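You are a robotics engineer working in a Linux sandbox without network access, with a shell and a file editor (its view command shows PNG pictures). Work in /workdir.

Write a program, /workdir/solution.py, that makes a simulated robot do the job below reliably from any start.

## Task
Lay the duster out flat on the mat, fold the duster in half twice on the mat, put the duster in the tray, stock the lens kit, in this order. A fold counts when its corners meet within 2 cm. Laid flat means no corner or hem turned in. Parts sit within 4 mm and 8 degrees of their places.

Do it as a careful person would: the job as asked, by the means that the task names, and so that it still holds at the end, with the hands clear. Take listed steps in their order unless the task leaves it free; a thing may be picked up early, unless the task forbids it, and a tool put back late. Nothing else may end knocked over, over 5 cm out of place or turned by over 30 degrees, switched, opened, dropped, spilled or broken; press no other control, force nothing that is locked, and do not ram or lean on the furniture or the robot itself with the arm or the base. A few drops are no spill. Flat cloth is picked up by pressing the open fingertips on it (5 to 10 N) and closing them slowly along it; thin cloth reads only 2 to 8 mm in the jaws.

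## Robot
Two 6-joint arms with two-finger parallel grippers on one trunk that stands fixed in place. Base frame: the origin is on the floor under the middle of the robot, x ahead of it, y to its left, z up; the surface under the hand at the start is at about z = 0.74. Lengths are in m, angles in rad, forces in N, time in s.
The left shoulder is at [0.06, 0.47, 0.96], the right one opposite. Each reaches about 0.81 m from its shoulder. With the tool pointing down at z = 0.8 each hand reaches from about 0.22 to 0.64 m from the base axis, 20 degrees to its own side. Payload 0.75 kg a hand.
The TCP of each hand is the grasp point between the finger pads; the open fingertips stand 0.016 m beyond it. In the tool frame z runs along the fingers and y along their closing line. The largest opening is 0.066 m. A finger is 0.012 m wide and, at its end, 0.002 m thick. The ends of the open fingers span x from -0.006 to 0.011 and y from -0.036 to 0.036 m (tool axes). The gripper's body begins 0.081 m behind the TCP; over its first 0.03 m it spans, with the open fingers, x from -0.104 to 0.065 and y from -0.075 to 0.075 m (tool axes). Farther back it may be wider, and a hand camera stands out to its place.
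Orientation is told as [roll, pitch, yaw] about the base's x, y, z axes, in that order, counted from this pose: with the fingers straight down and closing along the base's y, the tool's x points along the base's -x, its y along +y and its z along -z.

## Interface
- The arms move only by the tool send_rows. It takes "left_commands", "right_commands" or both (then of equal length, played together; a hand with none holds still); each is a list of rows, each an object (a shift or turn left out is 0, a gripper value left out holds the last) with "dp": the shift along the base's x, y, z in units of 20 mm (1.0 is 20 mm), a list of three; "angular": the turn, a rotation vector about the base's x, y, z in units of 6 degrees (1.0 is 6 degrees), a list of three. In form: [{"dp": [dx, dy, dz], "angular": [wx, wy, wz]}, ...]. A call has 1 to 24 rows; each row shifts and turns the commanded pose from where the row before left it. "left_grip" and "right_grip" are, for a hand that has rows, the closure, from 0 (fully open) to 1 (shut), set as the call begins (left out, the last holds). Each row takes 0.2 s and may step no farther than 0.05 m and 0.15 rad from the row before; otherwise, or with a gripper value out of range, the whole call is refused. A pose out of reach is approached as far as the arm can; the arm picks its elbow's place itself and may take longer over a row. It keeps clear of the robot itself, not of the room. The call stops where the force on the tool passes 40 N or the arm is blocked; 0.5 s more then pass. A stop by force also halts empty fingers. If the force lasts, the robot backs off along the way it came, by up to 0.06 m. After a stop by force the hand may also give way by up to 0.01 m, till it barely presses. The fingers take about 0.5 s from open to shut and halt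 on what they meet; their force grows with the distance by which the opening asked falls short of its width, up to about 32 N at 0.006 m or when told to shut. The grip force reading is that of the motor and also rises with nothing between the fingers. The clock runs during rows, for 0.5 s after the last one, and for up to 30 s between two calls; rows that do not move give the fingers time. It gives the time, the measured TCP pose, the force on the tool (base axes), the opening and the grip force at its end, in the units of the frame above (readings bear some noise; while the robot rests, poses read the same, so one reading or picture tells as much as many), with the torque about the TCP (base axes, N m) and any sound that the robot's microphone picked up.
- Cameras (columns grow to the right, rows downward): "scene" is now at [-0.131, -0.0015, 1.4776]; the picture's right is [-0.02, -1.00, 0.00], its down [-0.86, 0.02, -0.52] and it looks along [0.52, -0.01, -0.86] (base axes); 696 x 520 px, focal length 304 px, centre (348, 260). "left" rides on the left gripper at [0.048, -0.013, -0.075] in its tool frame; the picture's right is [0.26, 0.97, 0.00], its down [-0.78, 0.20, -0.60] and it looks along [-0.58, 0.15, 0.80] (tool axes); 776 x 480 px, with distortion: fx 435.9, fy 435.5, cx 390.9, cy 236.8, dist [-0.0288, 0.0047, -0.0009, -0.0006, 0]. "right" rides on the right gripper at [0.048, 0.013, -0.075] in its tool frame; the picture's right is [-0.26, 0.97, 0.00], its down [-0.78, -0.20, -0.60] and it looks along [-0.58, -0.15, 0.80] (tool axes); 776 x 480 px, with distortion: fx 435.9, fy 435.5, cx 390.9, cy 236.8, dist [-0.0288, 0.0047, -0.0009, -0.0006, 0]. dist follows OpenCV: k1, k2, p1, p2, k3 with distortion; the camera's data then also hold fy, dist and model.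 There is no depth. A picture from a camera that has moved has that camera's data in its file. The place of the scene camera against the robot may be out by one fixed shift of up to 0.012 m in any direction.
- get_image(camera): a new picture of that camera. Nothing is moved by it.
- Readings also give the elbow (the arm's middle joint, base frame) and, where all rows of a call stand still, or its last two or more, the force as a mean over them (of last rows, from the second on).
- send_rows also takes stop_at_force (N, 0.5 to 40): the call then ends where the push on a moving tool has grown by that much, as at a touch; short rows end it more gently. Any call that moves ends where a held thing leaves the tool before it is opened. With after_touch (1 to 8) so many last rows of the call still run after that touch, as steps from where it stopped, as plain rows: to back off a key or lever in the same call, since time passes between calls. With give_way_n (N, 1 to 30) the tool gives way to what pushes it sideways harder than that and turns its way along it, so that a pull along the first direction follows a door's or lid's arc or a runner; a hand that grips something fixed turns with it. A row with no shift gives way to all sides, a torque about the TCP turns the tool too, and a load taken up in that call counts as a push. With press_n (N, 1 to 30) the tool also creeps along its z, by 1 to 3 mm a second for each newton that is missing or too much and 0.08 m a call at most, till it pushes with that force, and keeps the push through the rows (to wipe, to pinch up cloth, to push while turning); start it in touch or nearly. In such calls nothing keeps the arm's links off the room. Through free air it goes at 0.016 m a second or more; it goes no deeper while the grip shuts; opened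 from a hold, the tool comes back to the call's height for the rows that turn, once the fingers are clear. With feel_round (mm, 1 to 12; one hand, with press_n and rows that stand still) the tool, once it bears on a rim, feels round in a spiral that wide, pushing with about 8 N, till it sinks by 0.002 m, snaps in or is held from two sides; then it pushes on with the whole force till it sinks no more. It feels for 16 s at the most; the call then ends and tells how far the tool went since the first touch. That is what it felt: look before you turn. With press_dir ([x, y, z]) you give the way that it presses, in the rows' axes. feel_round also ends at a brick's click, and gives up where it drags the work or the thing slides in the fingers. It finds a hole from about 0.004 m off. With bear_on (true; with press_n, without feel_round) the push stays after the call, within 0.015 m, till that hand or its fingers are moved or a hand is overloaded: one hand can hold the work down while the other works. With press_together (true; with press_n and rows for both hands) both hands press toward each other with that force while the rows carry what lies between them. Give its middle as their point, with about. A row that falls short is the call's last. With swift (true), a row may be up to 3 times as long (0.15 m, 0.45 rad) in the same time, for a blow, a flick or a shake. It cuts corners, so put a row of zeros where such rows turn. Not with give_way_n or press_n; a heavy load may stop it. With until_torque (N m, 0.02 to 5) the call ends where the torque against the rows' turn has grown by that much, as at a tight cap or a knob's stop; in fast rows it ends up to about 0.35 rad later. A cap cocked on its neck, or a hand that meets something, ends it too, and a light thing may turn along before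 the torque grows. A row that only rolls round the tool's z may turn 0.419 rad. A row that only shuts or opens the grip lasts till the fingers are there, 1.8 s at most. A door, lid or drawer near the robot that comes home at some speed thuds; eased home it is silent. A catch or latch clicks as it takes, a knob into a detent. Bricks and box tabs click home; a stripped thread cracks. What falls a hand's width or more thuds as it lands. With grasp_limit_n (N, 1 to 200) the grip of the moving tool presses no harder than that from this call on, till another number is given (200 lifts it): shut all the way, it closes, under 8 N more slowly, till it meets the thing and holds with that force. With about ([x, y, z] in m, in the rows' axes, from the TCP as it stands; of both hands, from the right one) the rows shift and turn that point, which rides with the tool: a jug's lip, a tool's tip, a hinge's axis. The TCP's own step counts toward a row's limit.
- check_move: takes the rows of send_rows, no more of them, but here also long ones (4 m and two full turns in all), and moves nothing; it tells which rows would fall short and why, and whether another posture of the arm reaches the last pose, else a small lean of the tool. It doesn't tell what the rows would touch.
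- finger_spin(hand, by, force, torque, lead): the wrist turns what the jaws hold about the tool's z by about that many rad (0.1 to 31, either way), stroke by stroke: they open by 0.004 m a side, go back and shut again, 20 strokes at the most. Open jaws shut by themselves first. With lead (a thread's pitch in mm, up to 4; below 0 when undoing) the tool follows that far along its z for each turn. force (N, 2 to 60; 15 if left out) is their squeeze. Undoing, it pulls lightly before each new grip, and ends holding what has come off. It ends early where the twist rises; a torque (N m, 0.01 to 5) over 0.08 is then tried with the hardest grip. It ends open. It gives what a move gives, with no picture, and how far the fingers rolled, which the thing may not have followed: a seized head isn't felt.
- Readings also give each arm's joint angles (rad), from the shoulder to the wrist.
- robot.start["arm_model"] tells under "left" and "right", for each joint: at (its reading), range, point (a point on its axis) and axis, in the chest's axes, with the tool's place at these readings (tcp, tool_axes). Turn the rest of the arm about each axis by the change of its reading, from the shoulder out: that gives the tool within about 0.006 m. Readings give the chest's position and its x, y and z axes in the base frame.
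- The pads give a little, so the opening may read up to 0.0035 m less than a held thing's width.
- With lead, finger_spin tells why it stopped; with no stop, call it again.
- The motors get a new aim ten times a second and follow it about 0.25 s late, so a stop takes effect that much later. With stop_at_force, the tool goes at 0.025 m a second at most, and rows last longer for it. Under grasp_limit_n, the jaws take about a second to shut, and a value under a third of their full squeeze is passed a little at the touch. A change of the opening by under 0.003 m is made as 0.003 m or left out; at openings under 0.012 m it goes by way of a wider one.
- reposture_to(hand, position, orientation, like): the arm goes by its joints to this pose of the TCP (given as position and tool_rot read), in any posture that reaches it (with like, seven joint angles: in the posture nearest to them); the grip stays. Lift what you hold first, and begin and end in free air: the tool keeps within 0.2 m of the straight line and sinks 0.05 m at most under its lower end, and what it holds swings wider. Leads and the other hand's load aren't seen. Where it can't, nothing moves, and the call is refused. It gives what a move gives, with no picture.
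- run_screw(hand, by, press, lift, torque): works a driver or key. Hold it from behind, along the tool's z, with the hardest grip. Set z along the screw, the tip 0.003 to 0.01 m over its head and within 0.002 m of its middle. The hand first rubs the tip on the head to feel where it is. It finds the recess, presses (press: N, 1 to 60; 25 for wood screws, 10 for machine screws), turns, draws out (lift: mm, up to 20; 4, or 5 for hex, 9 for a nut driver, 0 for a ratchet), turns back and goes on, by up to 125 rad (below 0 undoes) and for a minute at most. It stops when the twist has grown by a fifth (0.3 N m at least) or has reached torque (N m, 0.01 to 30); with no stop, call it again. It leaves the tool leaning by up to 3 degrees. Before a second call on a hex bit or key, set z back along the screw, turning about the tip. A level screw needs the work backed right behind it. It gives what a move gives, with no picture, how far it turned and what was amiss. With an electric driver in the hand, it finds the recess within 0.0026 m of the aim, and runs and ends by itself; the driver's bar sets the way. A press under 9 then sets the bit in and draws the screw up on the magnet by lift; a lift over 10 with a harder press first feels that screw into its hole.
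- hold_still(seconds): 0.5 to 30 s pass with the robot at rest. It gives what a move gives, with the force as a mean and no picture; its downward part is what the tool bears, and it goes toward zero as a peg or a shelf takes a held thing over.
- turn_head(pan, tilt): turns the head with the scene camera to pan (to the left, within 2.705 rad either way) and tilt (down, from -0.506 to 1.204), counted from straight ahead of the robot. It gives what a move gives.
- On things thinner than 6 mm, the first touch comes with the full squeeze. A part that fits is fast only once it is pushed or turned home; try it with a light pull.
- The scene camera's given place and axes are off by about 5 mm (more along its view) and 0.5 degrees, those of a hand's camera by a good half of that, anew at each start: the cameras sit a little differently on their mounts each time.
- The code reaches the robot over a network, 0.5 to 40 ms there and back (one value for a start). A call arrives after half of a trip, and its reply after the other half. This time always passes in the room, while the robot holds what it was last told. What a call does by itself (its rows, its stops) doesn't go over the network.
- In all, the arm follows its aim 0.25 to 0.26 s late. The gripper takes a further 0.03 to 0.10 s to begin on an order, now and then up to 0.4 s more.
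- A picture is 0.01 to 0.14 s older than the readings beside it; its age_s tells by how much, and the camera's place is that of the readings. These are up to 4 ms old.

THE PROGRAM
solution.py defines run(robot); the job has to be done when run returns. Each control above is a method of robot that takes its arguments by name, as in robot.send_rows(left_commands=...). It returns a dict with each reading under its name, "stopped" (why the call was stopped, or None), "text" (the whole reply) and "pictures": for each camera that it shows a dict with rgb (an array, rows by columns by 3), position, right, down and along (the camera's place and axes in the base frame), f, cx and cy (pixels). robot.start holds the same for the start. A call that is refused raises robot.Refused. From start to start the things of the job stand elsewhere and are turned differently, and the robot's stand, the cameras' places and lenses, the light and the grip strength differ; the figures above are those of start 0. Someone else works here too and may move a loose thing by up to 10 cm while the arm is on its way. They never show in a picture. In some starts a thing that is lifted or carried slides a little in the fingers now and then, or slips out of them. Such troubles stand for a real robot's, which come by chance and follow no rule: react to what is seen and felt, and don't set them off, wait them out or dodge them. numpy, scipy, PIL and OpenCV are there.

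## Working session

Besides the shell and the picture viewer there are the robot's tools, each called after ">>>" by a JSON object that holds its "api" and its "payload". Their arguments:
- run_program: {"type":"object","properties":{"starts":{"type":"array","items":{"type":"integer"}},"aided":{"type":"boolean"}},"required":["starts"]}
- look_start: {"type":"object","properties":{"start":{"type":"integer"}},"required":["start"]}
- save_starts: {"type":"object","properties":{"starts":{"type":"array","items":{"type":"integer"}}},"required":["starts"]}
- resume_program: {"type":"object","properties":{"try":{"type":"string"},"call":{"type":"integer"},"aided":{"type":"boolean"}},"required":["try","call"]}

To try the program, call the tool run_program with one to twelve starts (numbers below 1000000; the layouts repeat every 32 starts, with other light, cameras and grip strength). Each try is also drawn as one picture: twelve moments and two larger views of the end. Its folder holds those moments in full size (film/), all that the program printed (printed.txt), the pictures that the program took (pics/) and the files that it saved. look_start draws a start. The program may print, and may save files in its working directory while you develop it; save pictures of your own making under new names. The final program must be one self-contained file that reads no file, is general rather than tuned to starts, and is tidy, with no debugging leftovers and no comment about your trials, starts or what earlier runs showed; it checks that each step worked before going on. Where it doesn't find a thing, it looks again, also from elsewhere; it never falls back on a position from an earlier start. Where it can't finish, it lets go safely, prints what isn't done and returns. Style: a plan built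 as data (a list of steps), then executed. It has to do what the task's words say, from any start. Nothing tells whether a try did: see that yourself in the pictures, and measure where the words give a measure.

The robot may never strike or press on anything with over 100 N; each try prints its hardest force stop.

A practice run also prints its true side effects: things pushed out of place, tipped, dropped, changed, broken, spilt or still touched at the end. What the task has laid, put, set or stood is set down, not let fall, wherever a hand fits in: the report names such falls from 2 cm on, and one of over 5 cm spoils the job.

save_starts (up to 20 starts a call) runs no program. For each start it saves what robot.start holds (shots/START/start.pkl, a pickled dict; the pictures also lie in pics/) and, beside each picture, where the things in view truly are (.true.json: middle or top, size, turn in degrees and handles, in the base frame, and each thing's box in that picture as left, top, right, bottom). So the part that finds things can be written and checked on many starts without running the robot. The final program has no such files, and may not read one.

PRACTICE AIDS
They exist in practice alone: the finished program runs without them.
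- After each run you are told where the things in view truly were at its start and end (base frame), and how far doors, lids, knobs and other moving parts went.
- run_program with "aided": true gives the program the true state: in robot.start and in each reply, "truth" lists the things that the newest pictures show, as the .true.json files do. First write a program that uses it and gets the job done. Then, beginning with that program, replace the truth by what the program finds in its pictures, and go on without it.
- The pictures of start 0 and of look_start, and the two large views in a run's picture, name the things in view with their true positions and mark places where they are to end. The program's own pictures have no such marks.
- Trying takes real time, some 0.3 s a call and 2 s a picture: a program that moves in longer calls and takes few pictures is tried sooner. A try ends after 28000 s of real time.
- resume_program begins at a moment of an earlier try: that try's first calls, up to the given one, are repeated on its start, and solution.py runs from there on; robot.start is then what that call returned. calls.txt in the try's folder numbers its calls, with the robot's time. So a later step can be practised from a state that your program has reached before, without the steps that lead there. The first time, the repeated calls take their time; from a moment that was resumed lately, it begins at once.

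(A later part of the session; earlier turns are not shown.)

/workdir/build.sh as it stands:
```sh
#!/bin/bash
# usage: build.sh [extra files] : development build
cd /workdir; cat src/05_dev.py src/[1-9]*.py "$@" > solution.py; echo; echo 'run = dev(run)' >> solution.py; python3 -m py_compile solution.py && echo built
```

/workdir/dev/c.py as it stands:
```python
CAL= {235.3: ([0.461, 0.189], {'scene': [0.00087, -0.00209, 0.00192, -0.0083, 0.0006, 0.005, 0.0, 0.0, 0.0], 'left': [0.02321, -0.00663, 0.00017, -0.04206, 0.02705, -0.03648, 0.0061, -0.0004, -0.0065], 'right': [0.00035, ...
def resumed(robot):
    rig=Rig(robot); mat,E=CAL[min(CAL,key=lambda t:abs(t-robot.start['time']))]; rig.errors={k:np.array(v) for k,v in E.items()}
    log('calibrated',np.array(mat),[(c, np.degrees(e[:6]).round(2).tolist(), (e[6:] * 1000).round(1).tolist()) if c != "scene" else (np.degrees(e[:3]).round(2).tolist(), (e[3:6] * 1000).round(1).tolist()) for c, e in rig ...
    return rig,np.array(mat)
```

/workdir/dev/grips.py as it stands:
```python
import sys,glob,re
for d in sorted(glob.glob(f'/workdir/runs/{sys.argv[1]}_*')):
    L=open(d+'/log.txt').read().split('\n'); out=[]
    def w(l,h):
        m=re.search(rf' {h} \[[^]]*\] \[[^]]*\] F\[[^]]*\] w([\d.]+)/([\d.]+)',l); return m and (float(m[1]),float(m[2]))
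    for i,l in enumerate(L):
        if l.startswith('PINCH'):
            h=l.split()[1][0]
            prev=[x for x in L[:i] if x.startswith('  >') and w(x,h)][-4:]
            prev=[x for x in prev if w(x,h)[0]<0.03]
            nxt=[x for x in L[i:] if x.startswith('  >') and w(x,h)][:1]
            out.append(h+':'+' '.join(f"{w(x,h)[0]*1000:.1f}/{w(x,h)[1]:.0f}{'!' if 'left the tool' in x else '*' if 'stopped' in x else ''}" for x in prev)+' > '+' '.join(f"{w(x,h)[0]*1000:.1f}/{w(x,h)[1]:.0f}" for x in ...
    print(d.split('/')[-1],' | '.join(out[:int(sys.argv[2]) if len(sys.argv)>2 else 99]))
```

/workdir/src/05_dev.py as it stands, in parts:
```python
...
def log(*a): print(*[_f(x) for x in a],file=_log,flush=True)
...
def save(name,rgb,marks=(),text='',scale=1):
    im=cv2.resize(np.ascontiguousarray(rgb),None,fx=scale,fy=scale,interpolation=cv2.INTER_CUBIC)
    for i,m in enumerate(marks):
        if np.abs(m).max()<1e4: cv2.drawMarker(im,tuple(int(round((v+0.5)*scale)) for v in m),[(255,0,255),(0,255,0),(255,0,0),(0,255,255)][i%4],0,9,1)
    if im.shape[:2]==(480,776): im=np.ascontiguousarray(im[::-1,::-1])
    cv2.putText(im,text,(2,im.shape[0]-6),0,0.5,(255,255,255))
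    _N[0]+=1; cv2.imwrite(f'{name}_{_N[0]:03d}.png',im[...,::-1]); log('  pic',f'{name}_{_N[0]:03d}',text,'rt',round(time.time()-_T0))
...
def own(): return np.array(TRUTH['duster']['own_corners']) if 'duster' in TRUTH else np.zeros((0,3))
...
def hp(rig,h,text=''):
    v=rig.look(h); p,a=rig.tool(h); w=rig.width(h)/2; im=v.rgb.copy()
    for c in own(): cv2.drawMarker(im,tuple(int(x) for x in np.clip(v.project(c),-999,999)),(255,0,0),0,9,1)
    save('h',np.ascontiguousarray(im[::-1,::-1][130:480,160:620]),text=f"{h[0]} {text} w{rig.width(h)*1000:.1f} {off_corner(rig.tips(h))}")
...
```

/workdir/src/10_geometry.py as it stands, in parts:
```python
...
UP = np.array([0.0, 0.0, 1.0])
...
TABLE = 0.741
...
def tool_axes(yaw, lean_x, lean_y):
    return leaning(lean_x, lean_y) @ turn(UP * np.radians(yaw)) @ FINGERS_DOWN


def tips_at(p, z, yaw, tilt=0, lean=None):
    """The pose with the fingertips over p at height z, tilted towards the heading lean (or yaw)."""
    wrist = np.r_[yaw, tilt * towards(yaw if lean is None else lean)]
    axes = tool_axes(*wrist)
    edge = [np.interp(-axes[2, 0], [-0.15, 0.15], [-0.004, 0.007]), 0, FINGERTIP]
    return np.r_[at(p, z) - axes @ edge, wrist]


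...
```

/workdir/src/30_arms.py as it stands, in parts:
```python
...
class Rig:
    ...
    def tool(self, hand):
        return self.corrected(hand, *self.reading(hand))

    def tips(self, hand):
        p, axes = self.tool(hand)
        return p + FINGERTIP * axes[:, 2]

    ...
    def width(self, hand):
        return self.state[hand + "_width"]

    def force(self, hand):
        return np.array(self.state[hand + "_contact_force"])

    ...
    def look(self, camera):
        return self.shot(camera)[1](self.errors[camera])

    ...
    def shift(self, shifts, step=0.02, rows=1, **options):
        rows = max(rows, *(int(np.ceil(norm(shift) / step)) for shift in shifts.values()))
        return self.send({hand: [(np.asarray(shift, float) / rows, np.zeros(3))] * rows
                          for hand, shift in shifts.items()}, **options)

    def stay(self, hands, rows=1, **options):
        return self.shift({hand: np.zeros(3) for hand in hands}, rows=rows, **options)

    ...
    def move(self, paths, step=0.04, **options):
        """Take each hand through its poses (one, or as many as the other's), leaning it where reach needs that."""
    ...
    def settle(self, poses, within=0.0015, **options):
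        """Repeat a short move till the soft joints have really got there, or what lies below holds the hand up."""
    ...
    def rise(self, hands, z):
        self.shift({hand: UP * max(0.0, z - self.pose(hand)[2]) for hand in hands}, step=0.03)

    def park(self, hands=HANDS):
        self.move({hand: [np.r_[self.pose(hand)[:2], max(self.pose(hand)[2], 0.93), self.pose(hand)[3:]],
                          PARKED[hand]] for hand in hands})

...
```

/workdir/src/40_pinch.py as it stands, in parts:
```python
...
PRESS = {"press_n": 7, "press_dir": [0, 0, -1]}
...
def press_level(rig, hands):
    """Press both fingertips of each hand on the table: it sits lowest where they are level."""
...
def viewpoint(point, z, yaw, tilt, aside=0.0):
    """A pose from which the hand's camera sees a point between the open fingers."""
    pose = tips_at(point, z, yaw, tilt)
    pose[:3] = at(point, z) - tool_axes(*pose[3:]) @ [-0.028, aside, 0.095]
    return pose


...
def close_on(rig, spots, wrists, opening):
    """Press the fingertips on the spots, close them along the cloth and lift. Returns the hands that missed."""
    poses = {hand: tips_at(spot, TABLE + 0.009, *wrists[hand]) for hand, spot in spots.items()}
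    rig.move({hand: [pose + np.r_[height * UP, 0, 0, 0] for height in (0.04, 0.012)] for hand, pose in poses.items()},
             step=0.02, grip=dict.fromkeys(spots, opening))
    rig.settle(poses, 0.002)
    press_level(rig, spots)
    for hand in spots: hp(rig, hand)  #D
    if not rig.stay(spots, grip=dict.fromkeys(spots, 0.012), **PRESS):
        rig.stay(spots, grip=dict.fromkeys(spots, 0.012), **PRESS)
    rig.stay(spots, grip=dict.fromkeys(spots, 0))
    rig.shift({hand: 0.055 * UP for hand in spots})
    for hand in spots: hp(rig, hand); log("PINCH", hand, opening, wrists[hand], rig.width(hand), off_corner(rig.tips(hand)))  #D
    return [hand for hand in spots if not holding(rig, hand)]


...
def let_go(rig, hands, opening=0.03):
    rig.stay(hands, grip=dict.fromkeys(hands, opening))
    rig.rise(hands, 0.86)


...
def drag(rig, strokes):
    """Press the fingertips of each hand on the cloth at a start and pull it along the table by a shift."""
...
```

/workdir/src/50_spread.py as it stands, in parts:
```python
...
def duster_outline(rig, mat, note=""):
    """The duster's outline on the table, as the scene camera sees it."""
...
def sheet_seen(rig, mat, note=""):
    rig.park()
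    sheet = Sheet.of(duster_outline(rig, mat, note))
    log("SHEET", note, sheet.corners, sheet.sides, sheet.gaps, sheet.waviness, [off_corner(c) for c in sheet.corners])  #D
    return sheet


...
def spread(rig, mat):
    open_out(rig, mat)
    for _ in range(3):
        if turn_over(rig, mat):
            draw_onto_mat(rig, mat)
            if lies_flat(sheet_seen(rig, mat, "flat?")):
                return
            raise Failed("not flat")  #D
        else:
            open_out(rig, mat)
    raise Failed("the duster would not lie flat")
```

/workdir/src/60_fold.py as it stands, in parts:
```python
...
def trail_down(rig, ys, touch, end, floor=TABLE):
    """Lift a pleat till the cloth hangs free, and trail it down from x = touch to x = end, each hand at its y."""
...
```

View /workdir/pics/a.png

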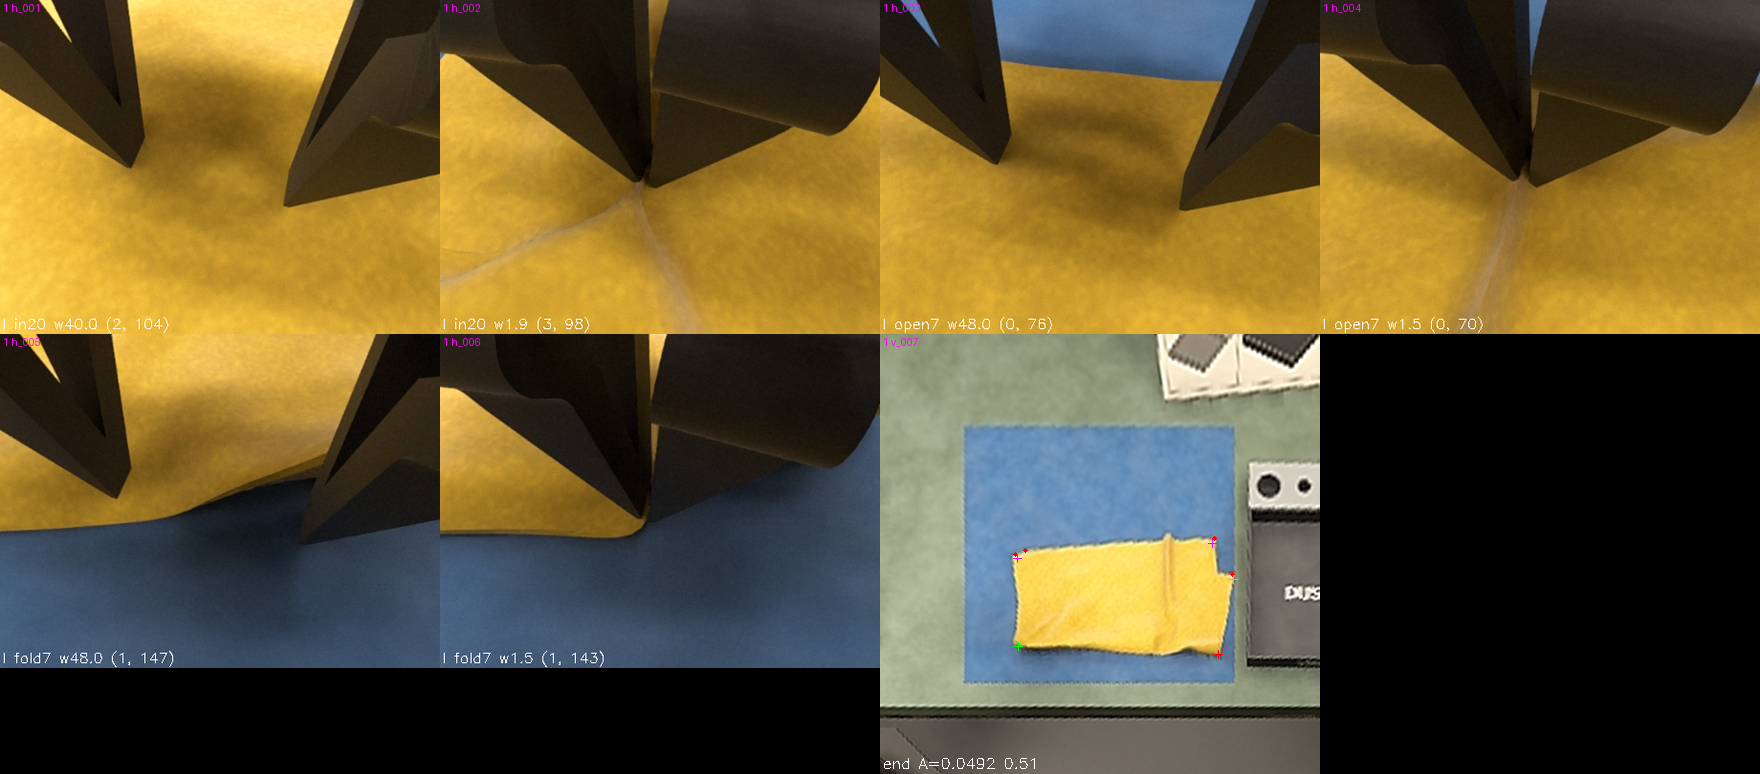

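```bash
cd /workdir && cat > dev/t1.py <<'E'
def sv(rig,t=''): save('s',rig.look('scene').rgb[130:380,200:480],scale=2,text=t)
def trial(rig,name,spot,yaw,tilt,opening,mode,lift=0.03,h='left',lean=None,back=True):
    H=[h]; pose=tips_at(np.array(spot),TABLE+0.009,yaw,tilt,lean); P=PRESS
    rig.move({h:[pose+np.r_[z*UP,0,0,0] for z in (0.09,0.04,0.012)]},grip={h:opening}); rig.settle({h:pose},0.002); press_level(rig,H)
    hp(rig,h,name); log('TRIAL',name,'at',rig.tips(h),rig.force(h)); t=rig.state['time']
    if mode=='F': rig.stay(H,grip={h:0.012},**P); rig.shift({h:0.001*UP},rows=3,grip={h:0})
    if mode=='G': rig.stay(H,grip={h:0},grasp_limit_n=30,**P)
    if mode=='H': rig.shift({h:np.array([0.001,0,0])},rows=6,grip={h:0},**P)
    w=(rig.width(h),rig.state[h+'_grip_force'],rig.state['time']-t)
    rig.shift({h:lift*UP}); rig.stay(H); hp(rig,h,name); sv(rig,name); log('TRIAL',name,mode,w,rig.width(h),rig.state[h+'_grip_force'],own())
    if back: rig.shift({h:(0.004-lift)*UP}); rig.stay(H,grip={h:0.04}); rig.rise(H,0.84)
E
cat > dev/x7.py <<'E'
def run(robot):
    rig,mat=resumed(robot)
    drag(rig,{'left':(np.array([0.452,0.18]),np.array([-0.03,0]))})
    rig.move({'left':viewpoint((0.45,0.18),TABLE,0,0)},grip={'left':0.066}); hp(rig,'left'); rig.park(); duster_outline(rig,mat,'bared')
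    trial(rig,'margin',(0.450,0.18),0,20,0.048,'F',0.08,lean=180)
    rig.park(); duster_outline(rig,mat,'after')
    for m in 'FHFHG': trial(rig,'grip',(0.39,0.27-0.02*'FHG'.index(m)),90 if m=='H' else 0,0,0.048,m,0.015)
E
./build.sh dev/c.py dev/t1.py dev/x7.py
```

```text
built
```

>>> {"api": "resume_program", "payload": {"try": "024_start1", "call": 165, "aided": true}}

```text
start 1: the program ran to its end; ended at 380 s after 113 calls; force stops 0; side effects: none; picture: runs/026_start1/film.png
truly, at the start (base frame, m): duster middle [0.448, 0.166, 0.763], its own corners [[0.369, 0.222, 0.741], [0.459, 0.182, 0.742], [0.532, 0.06, 0.741], [0.54, 0.192, 0.742]], 20% lying open; mat top [0.463, 0.189, 0.741], turned -90.0 degrees; tray top [0.403, -0.136, 0.744], turned -90.0 degrees; lens spray bottle middle [0.439, -0.324, 0.788], turned 95.0 degrees; lens brush middle [0.584, -0.278, 0.79], turned -62.0 degrees; air blower middle [0.647, -0.208, 0.79], turned 89.0 degrees; swab tube middle [0.651, -0.292, 0.78], turned 47.0 degrees; tray middle [0.435, -0.136, 0.752], turned -90.0 degrees
truly, at the end (base frame, m): duster middle [0.4, 0.162, 0.747], its own corners [[0.495, 0.054, 0.741], [0.463, 0.023, 0.741], [0.491, 0.253, 0.744], [0.468, 0.296, 0.741]], 42% lying open; mat top [0.463, 0.189, 0.741], turned -90.0 degrees; tray top [0.403, -0.138, 0.744], turned -91.0 degrees; lens spray bottle middle [0.439, -0.324, 0.788], turned 95.0 degrees; lens brush middle [0.584, -0.278, 0.79], turned -62.0 degrees; air blower middle [0.647, -0.208, 0.79], turned 89.0 degrees; swab tube middle [0.651, -0.292, 0.78], turned 47.0 degrees; thumb nut middle [0.423, 0.534, 0.747], turned -90.0 degrees; thumb nut middle [0.348, 0.534, 0.747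], turned -90.0 degrees; clamp bar middle [0.538, 0.539, 0.744], turned 0.0 degrees; thumb nut middle [0.383, 0.599, 0.747], turned -90.0 degrees; tray middle [0.435, -0.138, 0.752], turned -91.0 degrees; supply module middle [0.473, 0.644, 0.761], turned -95.0 degrees
```

```bash
cd /workdir && grep -E "TRIAL|Error|Failed|TOP" runs/026_start1/log.txt | grep -v "grip at" | cut -c1-200; python3 dev/m.py 026 3 520 v,s,h 0 6
```

```text
TOP bared A=0.0476 [[[0.478, 0.014, 0.741], [0.444, -0.011, 0.741], [0.466, 0.301, 0.742], [0.465, 0.303, 0.742]], 0.5, 0.758]
TRIAL margin at [0.447, 0.177, 0.745] [0.6, 1.9, 7.8]
TRIAL margin F [0.0019, 32.9, 2.9] 0.0019 33.2 [[0.494, 0.056, 0.741], [0.463, 0.023, 0.742], [0.488, 0.247, 0.742], [0.482, 0.256, 0.741]]
TOP after A=0.0389 [[[0.495, 0.054, 0.741], [0.463, 0.023, 0.741], [0.492, 0.251, 0.741], [0.487, 0.262, 0.741]], 0.41, 0.787]
TRIAL grip F [0.0034, 7.8, 7.0] 0.0022 4.5 [[0.495, 0.054, 0.741], [0.463, 0.023, 0.741], [0.492, 0.252, 0.743], [0.482, 0.273, 0.741]]
TRIAL grip H [0.0019, 9.0, 6.5] 0.0019 9.1 [[0.495, 0.054, 0.741], [0.463, 0.023, 0.741], [0.492, 0.252, 0.744], [0.472, 0.281, 0.741]]
TRIAL grip F [0.0022, 4.3, 7.6] 0.0022 3.5 [[0.495, 0.054, 0.741], [0.463, 0.023, 0.741], [0.491, 0.253, 0.744], [0.475, 0.286, 0.741]]
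TRIAL grip H [0.0019, 7.6, 6.6] 0.0019 7.3 [[0.495, 0.054, 0.741], [0.463, 0.023, 0.741], [0.491, 0.253, 0.744], [0.472, 0.29, 0.741]]
TRIAL grip G [0.0034, 33.0, 1.7] 0.0031 33.0 [[0.495, 0.054, 0.741], [0.463, 0.023, 0.741], [0.491, 0.253, 0.744], [0.46, 0.292, 0.741]]
(1560, 1040)
```

View /workdir/pics/a.png

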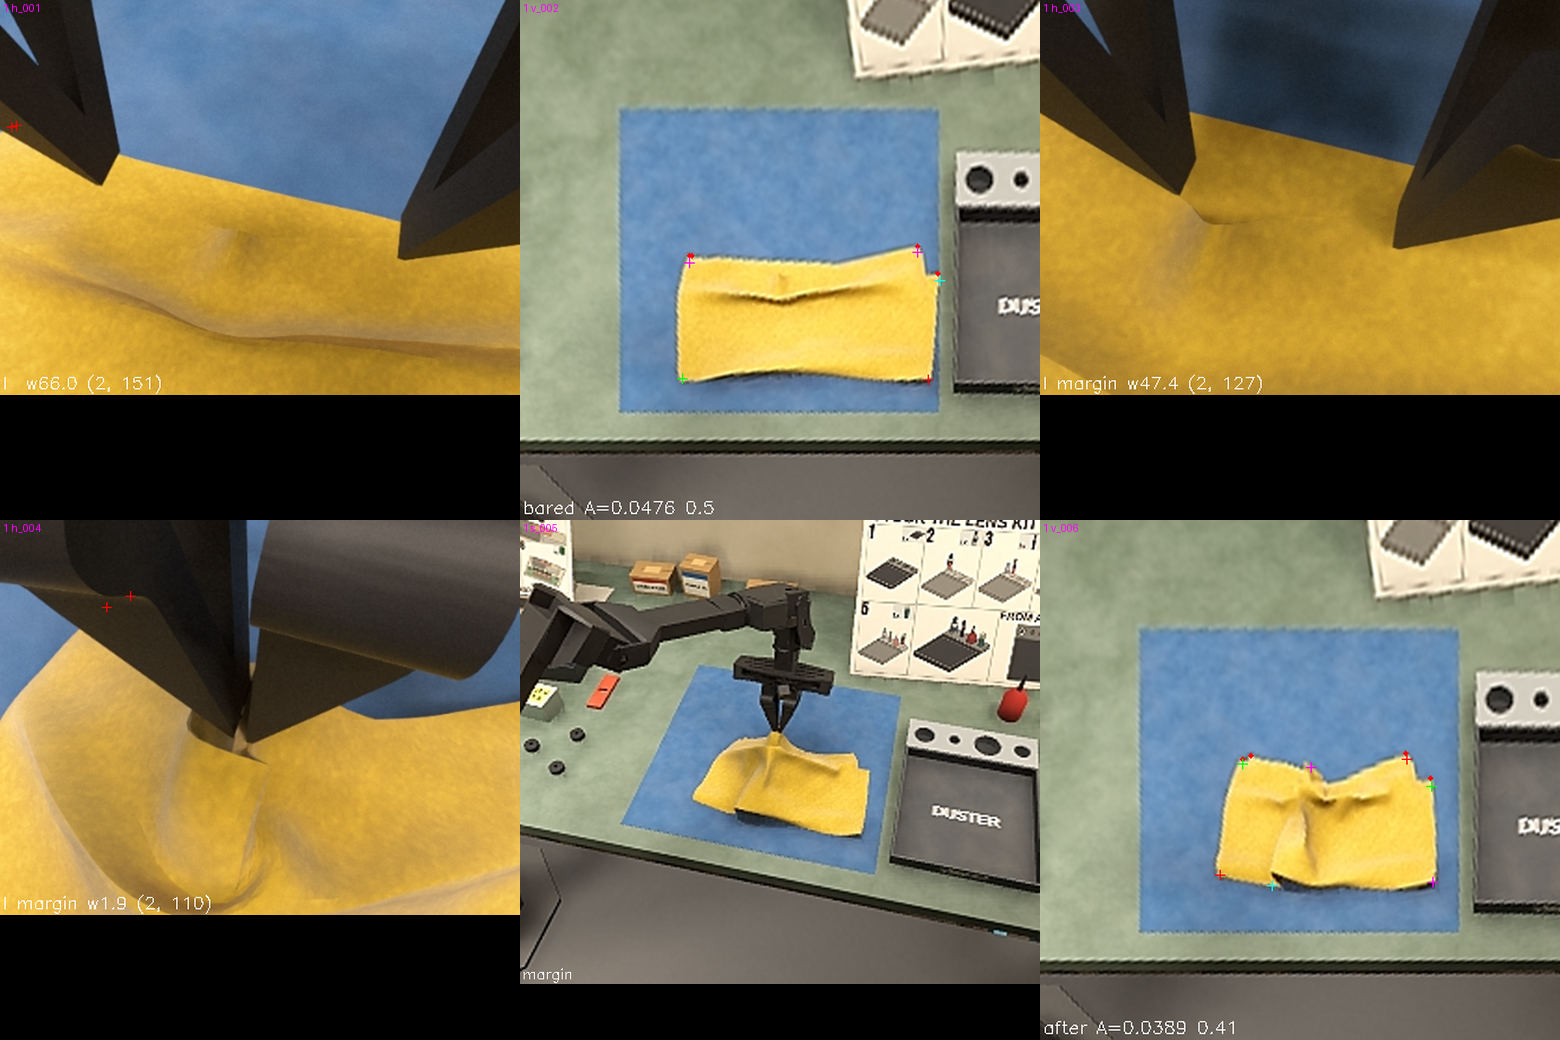

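```bash
cd /workdir && python3 - <<'E'
p='src/40_pinch.py'; s=open(p).read()
s=s.replace("""    if not rig.stay(spots, grip=dict.fromkeys(spots, 0.012), **PRESS):
        rig.stay(spots, grip=dict.fromkeys(spots, 0.012), **PRESS)
    rig.stay(spots, grip=dict.fromkeys(spots, 0))
""","""    for _ in range(3):
        if rig.stay(spots, grip=dict.fromkeys(spots, 0), grasp_limit_n=30, **PRESS) and all(
                rig.width(hand) < 0.006 for hand in spots):
            break
""")
open(p,'w').write(s)
E
cat > dev/x7.py <<'E'
def run(robot):
    rig,mat=resumed(robot); H=['left']
    log('MISS',close_on(rig,{'left':np.array([0.328,0.157])},{'left':(0,0)},0.048)); sv(rig,'F')
    rig.shift({'left':0.03*UP}); sv(rig,'F'); rig.shift({'left':-0.06*UP},step=0.01); let_go(rig,H,0.05)
    c=sheet_seen(rig,mat,'arch').corners; sv(rig,'arch')
    o=duster_outline(rig,mat); x=0.39; ys=o[np.abs(o[:,0]-x)<0.01,1]; y=(ys.min()+ys.max())/2; log('MID',y,ys.min(),ys.max())
    rig.move({'left':tips_at((x,y),0.88,0,0)})
    log('MISS',close_on(rig,{'left':np.array([x,y])},{'left':(0,0)},0.066)); sv(rig,'mid')
    trail_down(rig, {"left": 0.12}, mat[0] + 0.13, mat[0] - 0.135)
    sheet_seen(rig,mat,'twice'); sv(rig,'twice')
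E
./build.sh dev/c.py dev/t1.py dev/x7.py
```

```text
built
```

>>> {"api": "resume_program", "payload": {"try": "024_start1", "call": 165, "aided": true}}

```text
start 1: the program ran to its end; ended at 296 s after 47 calls; force stops 0; side effects: none; picture: runs/027_start1/film.png
truly, at the start (base frame, m): duster middle [0.448, 0.166, 0.763], its own corners [[0.369, 0.222, 0.741], [0.459, 0.182, 0.742], [0.532, 0.06, 0.741], [0.54, 0.192, 0.742]], 20% lying open; mat top [0.463, 0.189, 0.741], turned -90.0 degrees; tray top [0.403, -0.136, 0.744], turned -90.0 degrees; lens spray bottle middle [0.439, -0.324, 0.788], turned 95.0 degrees; lens brush middle [0.584, -0.278, 0.79], turned -62.0 degrees; air blower middle [0.647, -0.208, 0.79], turned 89.0 degrees; swab tube middle [0.651, -0.292, 0.78], turned 47.0 degrees; tray middle [0.435, -0.136, 0.752], turned -90.0 degrees
truly, at the end (base frame, m): duster middle [0.404, 0.139, 0.755], its own corners [[0.439, 0.071, 0.751], [0.448, 0.103, 0.741], [0.487, 0.24, 0.741], [0.443, 0.065, 0.749]], 27% lying open; mat top [0.463, 0.189, 0.741], turned -90.0 degrees; tray top [0.403, -0.138, 0.744], turned -91.0 degrees; lens spray bottle middle [0.439, -0.324, 0.788], turned 95.0 degrees; lens brush middle [0.584, -0.278, 0.79], turned -62.0 degrees; air blower middle [0.647, -0.208, 0.79], turned 89.0 degrees; swab tube middle [0.651, -0.292, 0.78], turned 47.0 degrees; thumb nut middle [0.348, 0.534, 0.747], turned -90.0 degrees; thumb nut middle [0.423, 0.534, 0.747], turned -90.0 degrees; thumb nut middle [0.383, 0.599, 0.747], turned -90.0 degrees; screw terminal middle [0.323, 0.684, 0.756], turned -90.0 degrees; screw terminal middle [0.323, 0.716, 0.756], turned -90.0 degrees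; supply module middle [0.473, 0.644, 0.761], turned -95.0 degrees; tray middle [0.435, -0.138, 0.752], turned -91.0 degrees; clamp bar middle [0.538, 0.539, 0.744], turned 0.0 degrees
```

```bash
cd /workdir && grep -E "MISS|MID|Error|Failed|TOP|HUNG" runs/027_start1/log.txt | cut -c1-200; python3 dev/grips.py 027; python3 dev/m.py 027 5 380 v,s,h
```

```text
MISS []
TOP arch A=0.0442 [[[0.454, 0.019, 0.744], [0.424, -0.001, 0.741], [0.444, 0.298, 0.741], [0.434, 0.305, 0.742]], 0.46, 0.779]
TOP  A=0.0442 [[[0.454, 0.019, 0.744], [0.424, -0.001, 0.741], [0.444, 0.298, 0.741], [0.434, 0.305, 0.742]], 0.46, 0.779]
MID 0.1526 0.0037 0.3015
MISS []
HUNG [[0.571, 0.052, 0.797], [0.448, 0.079, 0.741], [0.474, 0.241, 0.741], [0.577, 0.054, 0.79]]
TOP twice A=0.0276 [[[0.439, 0.071, 0.751], [0.448, 0.103, 0.741], [0.487, 0.24, 0.741], [0.443, 0.065, 0.749]], 0.27, 0.784]
027_start1 l:2.2/4 1.9/4 > 1.9/4 | l:6.5/25 6.5/25 6.5/25 6.2/25 > 1.9/10
(1900, 1140)
```

View /workdir/pics/a.png

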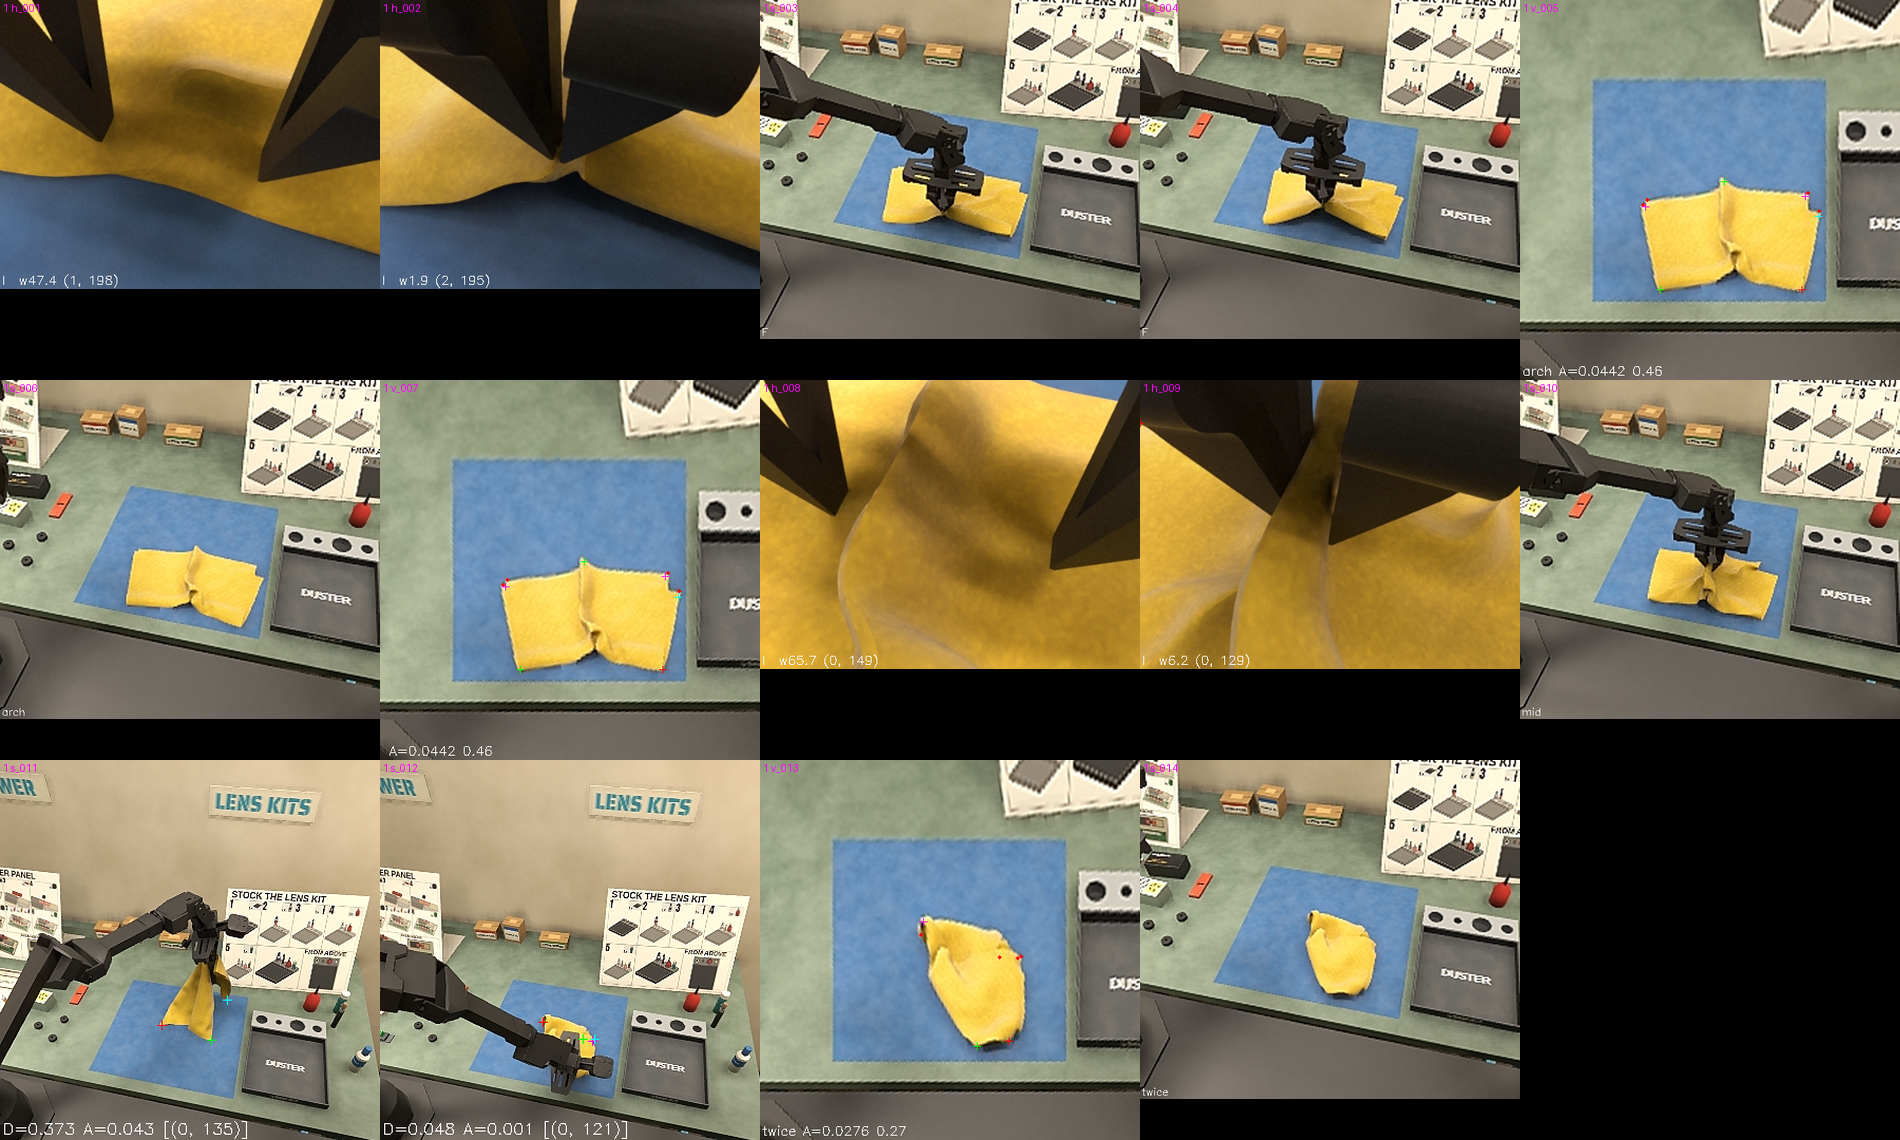

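```bash
cd /workdir && cat > dev/x7.py <<'E'
def run(robot):
    rig,mat=resumed(robot); H=['left']; h='left'
    # scoop at y=0.157
    w=0.04; t=35
    def pose(x,z,w):
        p=tips_at((x,0.157),z,-90,t,0); a=tool_axes(*p[3:]); s=np.sign(a[2,1]); p[:3]+=a[:,1]*s*w/2; return p
    rig.move({h:[pose(0.295,0.83,w),pose(0.295,TABLE+0.015,w)]},grip={h:w}); rig.settle({h:pose(0.295,TABLE+0.007,w)},0.002)
    rig.stay(H,rows=5,**dict(PRESS,press_n=3)); hp(rig,h,'down'); log('AT',rig.pose(h),pose(0.295,TABLE,w))
    rig.shift({h:np.array([0.055,0,0])},step=0.006,**dict(PRESS,press_n=2)); hp(rig,h,'in'); sv(rig,'in'); log('AT',rig.pose(h),own())
    a=rig.tool(h)[1]; d=-a[:,1]*np.sign(a[2,1])*w/2
    rig.shift({h:d*0.8},rows=3,grip={h:0},grasp_limit_n=30); hp(rig,h,'shut'); log('AT',rig.pose(h),rig.width(h),rig.state['left_grip_force'])
    rig.shift({h:0.05*UP}); hp(rig,h); sv(rig,'up'); log('AT',rig.width(h),own())
    rig.shift({h:0.05*UP}); sv(rig,'up'); log('AT',rig.width(h),own())
    rig.shift({h:0.05*UP}); sv(rig,'up'); log('AT',rig.width(h),own())
    rig.shift({h:0.15*UP}); sv(rig,'up'); log('AT',rig.width(h),own())
E
./build.sh dev/c.py dev/t1.py dev/x7.py
```

```text
built
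```

>>> {"api": "resume_program", "payload": {"try": "024_start1", "call": 165, "aided": true}}

```text
start 1: the program ran to its end; ended at 252 s after 21 calls; force stops 0; side effects: none; picture: runs/028_start1/film.png
truly, at the start (base frame, m): duster middle [0.448, 0.166, 0.763], its own corners [[0.369, 0.222, 0.741], [0.459, 0.182, 0.742], [0.532, 0.06, 0.741], [0.54, 0.192, 0.742]], 20% lying open; mat top [0.463, 0.189, 0.741], turned -90.0 degrees; tray top [0.403, -0.136, 0.744], turned -90.0 degrees; lens spray bottle middle [0.439, -0.324, 0.788], turned 95.0 degrees; lens brush middle [0.584, -0.278, 0.79], turned -62.0 degrees; air blower middle [0.647, -0.208, 0.79], turned 89.0 degrees; swab tube middle [0.651, -0.292, 0.78], turned 47.0 degrees; tray middle [0.435, -0.136, 0.752], turned -90.0 degrees
truly, at the end (base frame, m): duster middle [0.391, 0.155, 0.743], its own corners [[0.478, 0.003, 0.741], [0.444, -0.011, 0.741], [0.466, 0.301, 0.741], [0.468, 0.317, 0.741]], 53% lying open; mat top [0.463, 0.189, 0.741], turned -90.0 degrees; tray top [0.403, -0.138, 0.744], turned -91.0 degrees; lens spray bottle middle [0.439, -0.324, 0.788], turned 95.0 degrees; lens brush middle [0.584, -0.278, 0.79], turned -62.0 degrees; air blower middle [0.647, -0.208, 0.79], turned 89.0 degrees; swab tube middle [0.651, -0.292, 0.78], turned 47.0 degrees; tray middle [0.435, -0.138, 0.752], turned -91.0 degrees
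```

```bash
cd /workdir && grep -E "^AT|Error|Failed" runs/028_start1/log.txt | cut -c1-200; python3 dev/m.py 028 5 380 v,s,h
```

```text
AT [0.304, 0.157, 0.797, -89.384, 34.446, -0.996] [0.302, 0.156, 0.766, -90.0, 35.0, 0.0]
AT [0.353, 0.16, 0.783, -89.266, 34.015, -0.876] [[0.478, 0.003, 0.741], [0.444, -0.011, 0.741], [0.466, 0.301, 0.741], [0.468, 0.317, 0.741]]
AT [0.347, 0.155, 0.778, -89.292, 34.74, -1.348] 0.0 26.0
AT 0.0 [[0.478, 0.003, 0.741], [0.444, -0.011, 0.741], [0.466, 0.301, 0.741], [0.468, 0.317, 0.741]]
AT 0.0 [[0.478, 0.003, 0.741], [0.444, -0.011, 0.741], [0.466, 0.301, 0.741], [0.468, 0.317, 0.741]]
AT 0.0 [[0.478, 0.003, 0.741], [0.444, -0.011, 0.741], [0.466, 0.301, 0.741], [0.468, 0.317, 0.741]]
AT 0.0 [[0.478, 0.003, 0.741], [0.444, -0.011, 0.741], [0.466, 0.301, 0.741], [0.468, 0.317, 0.741]]
(1900, 678)
```

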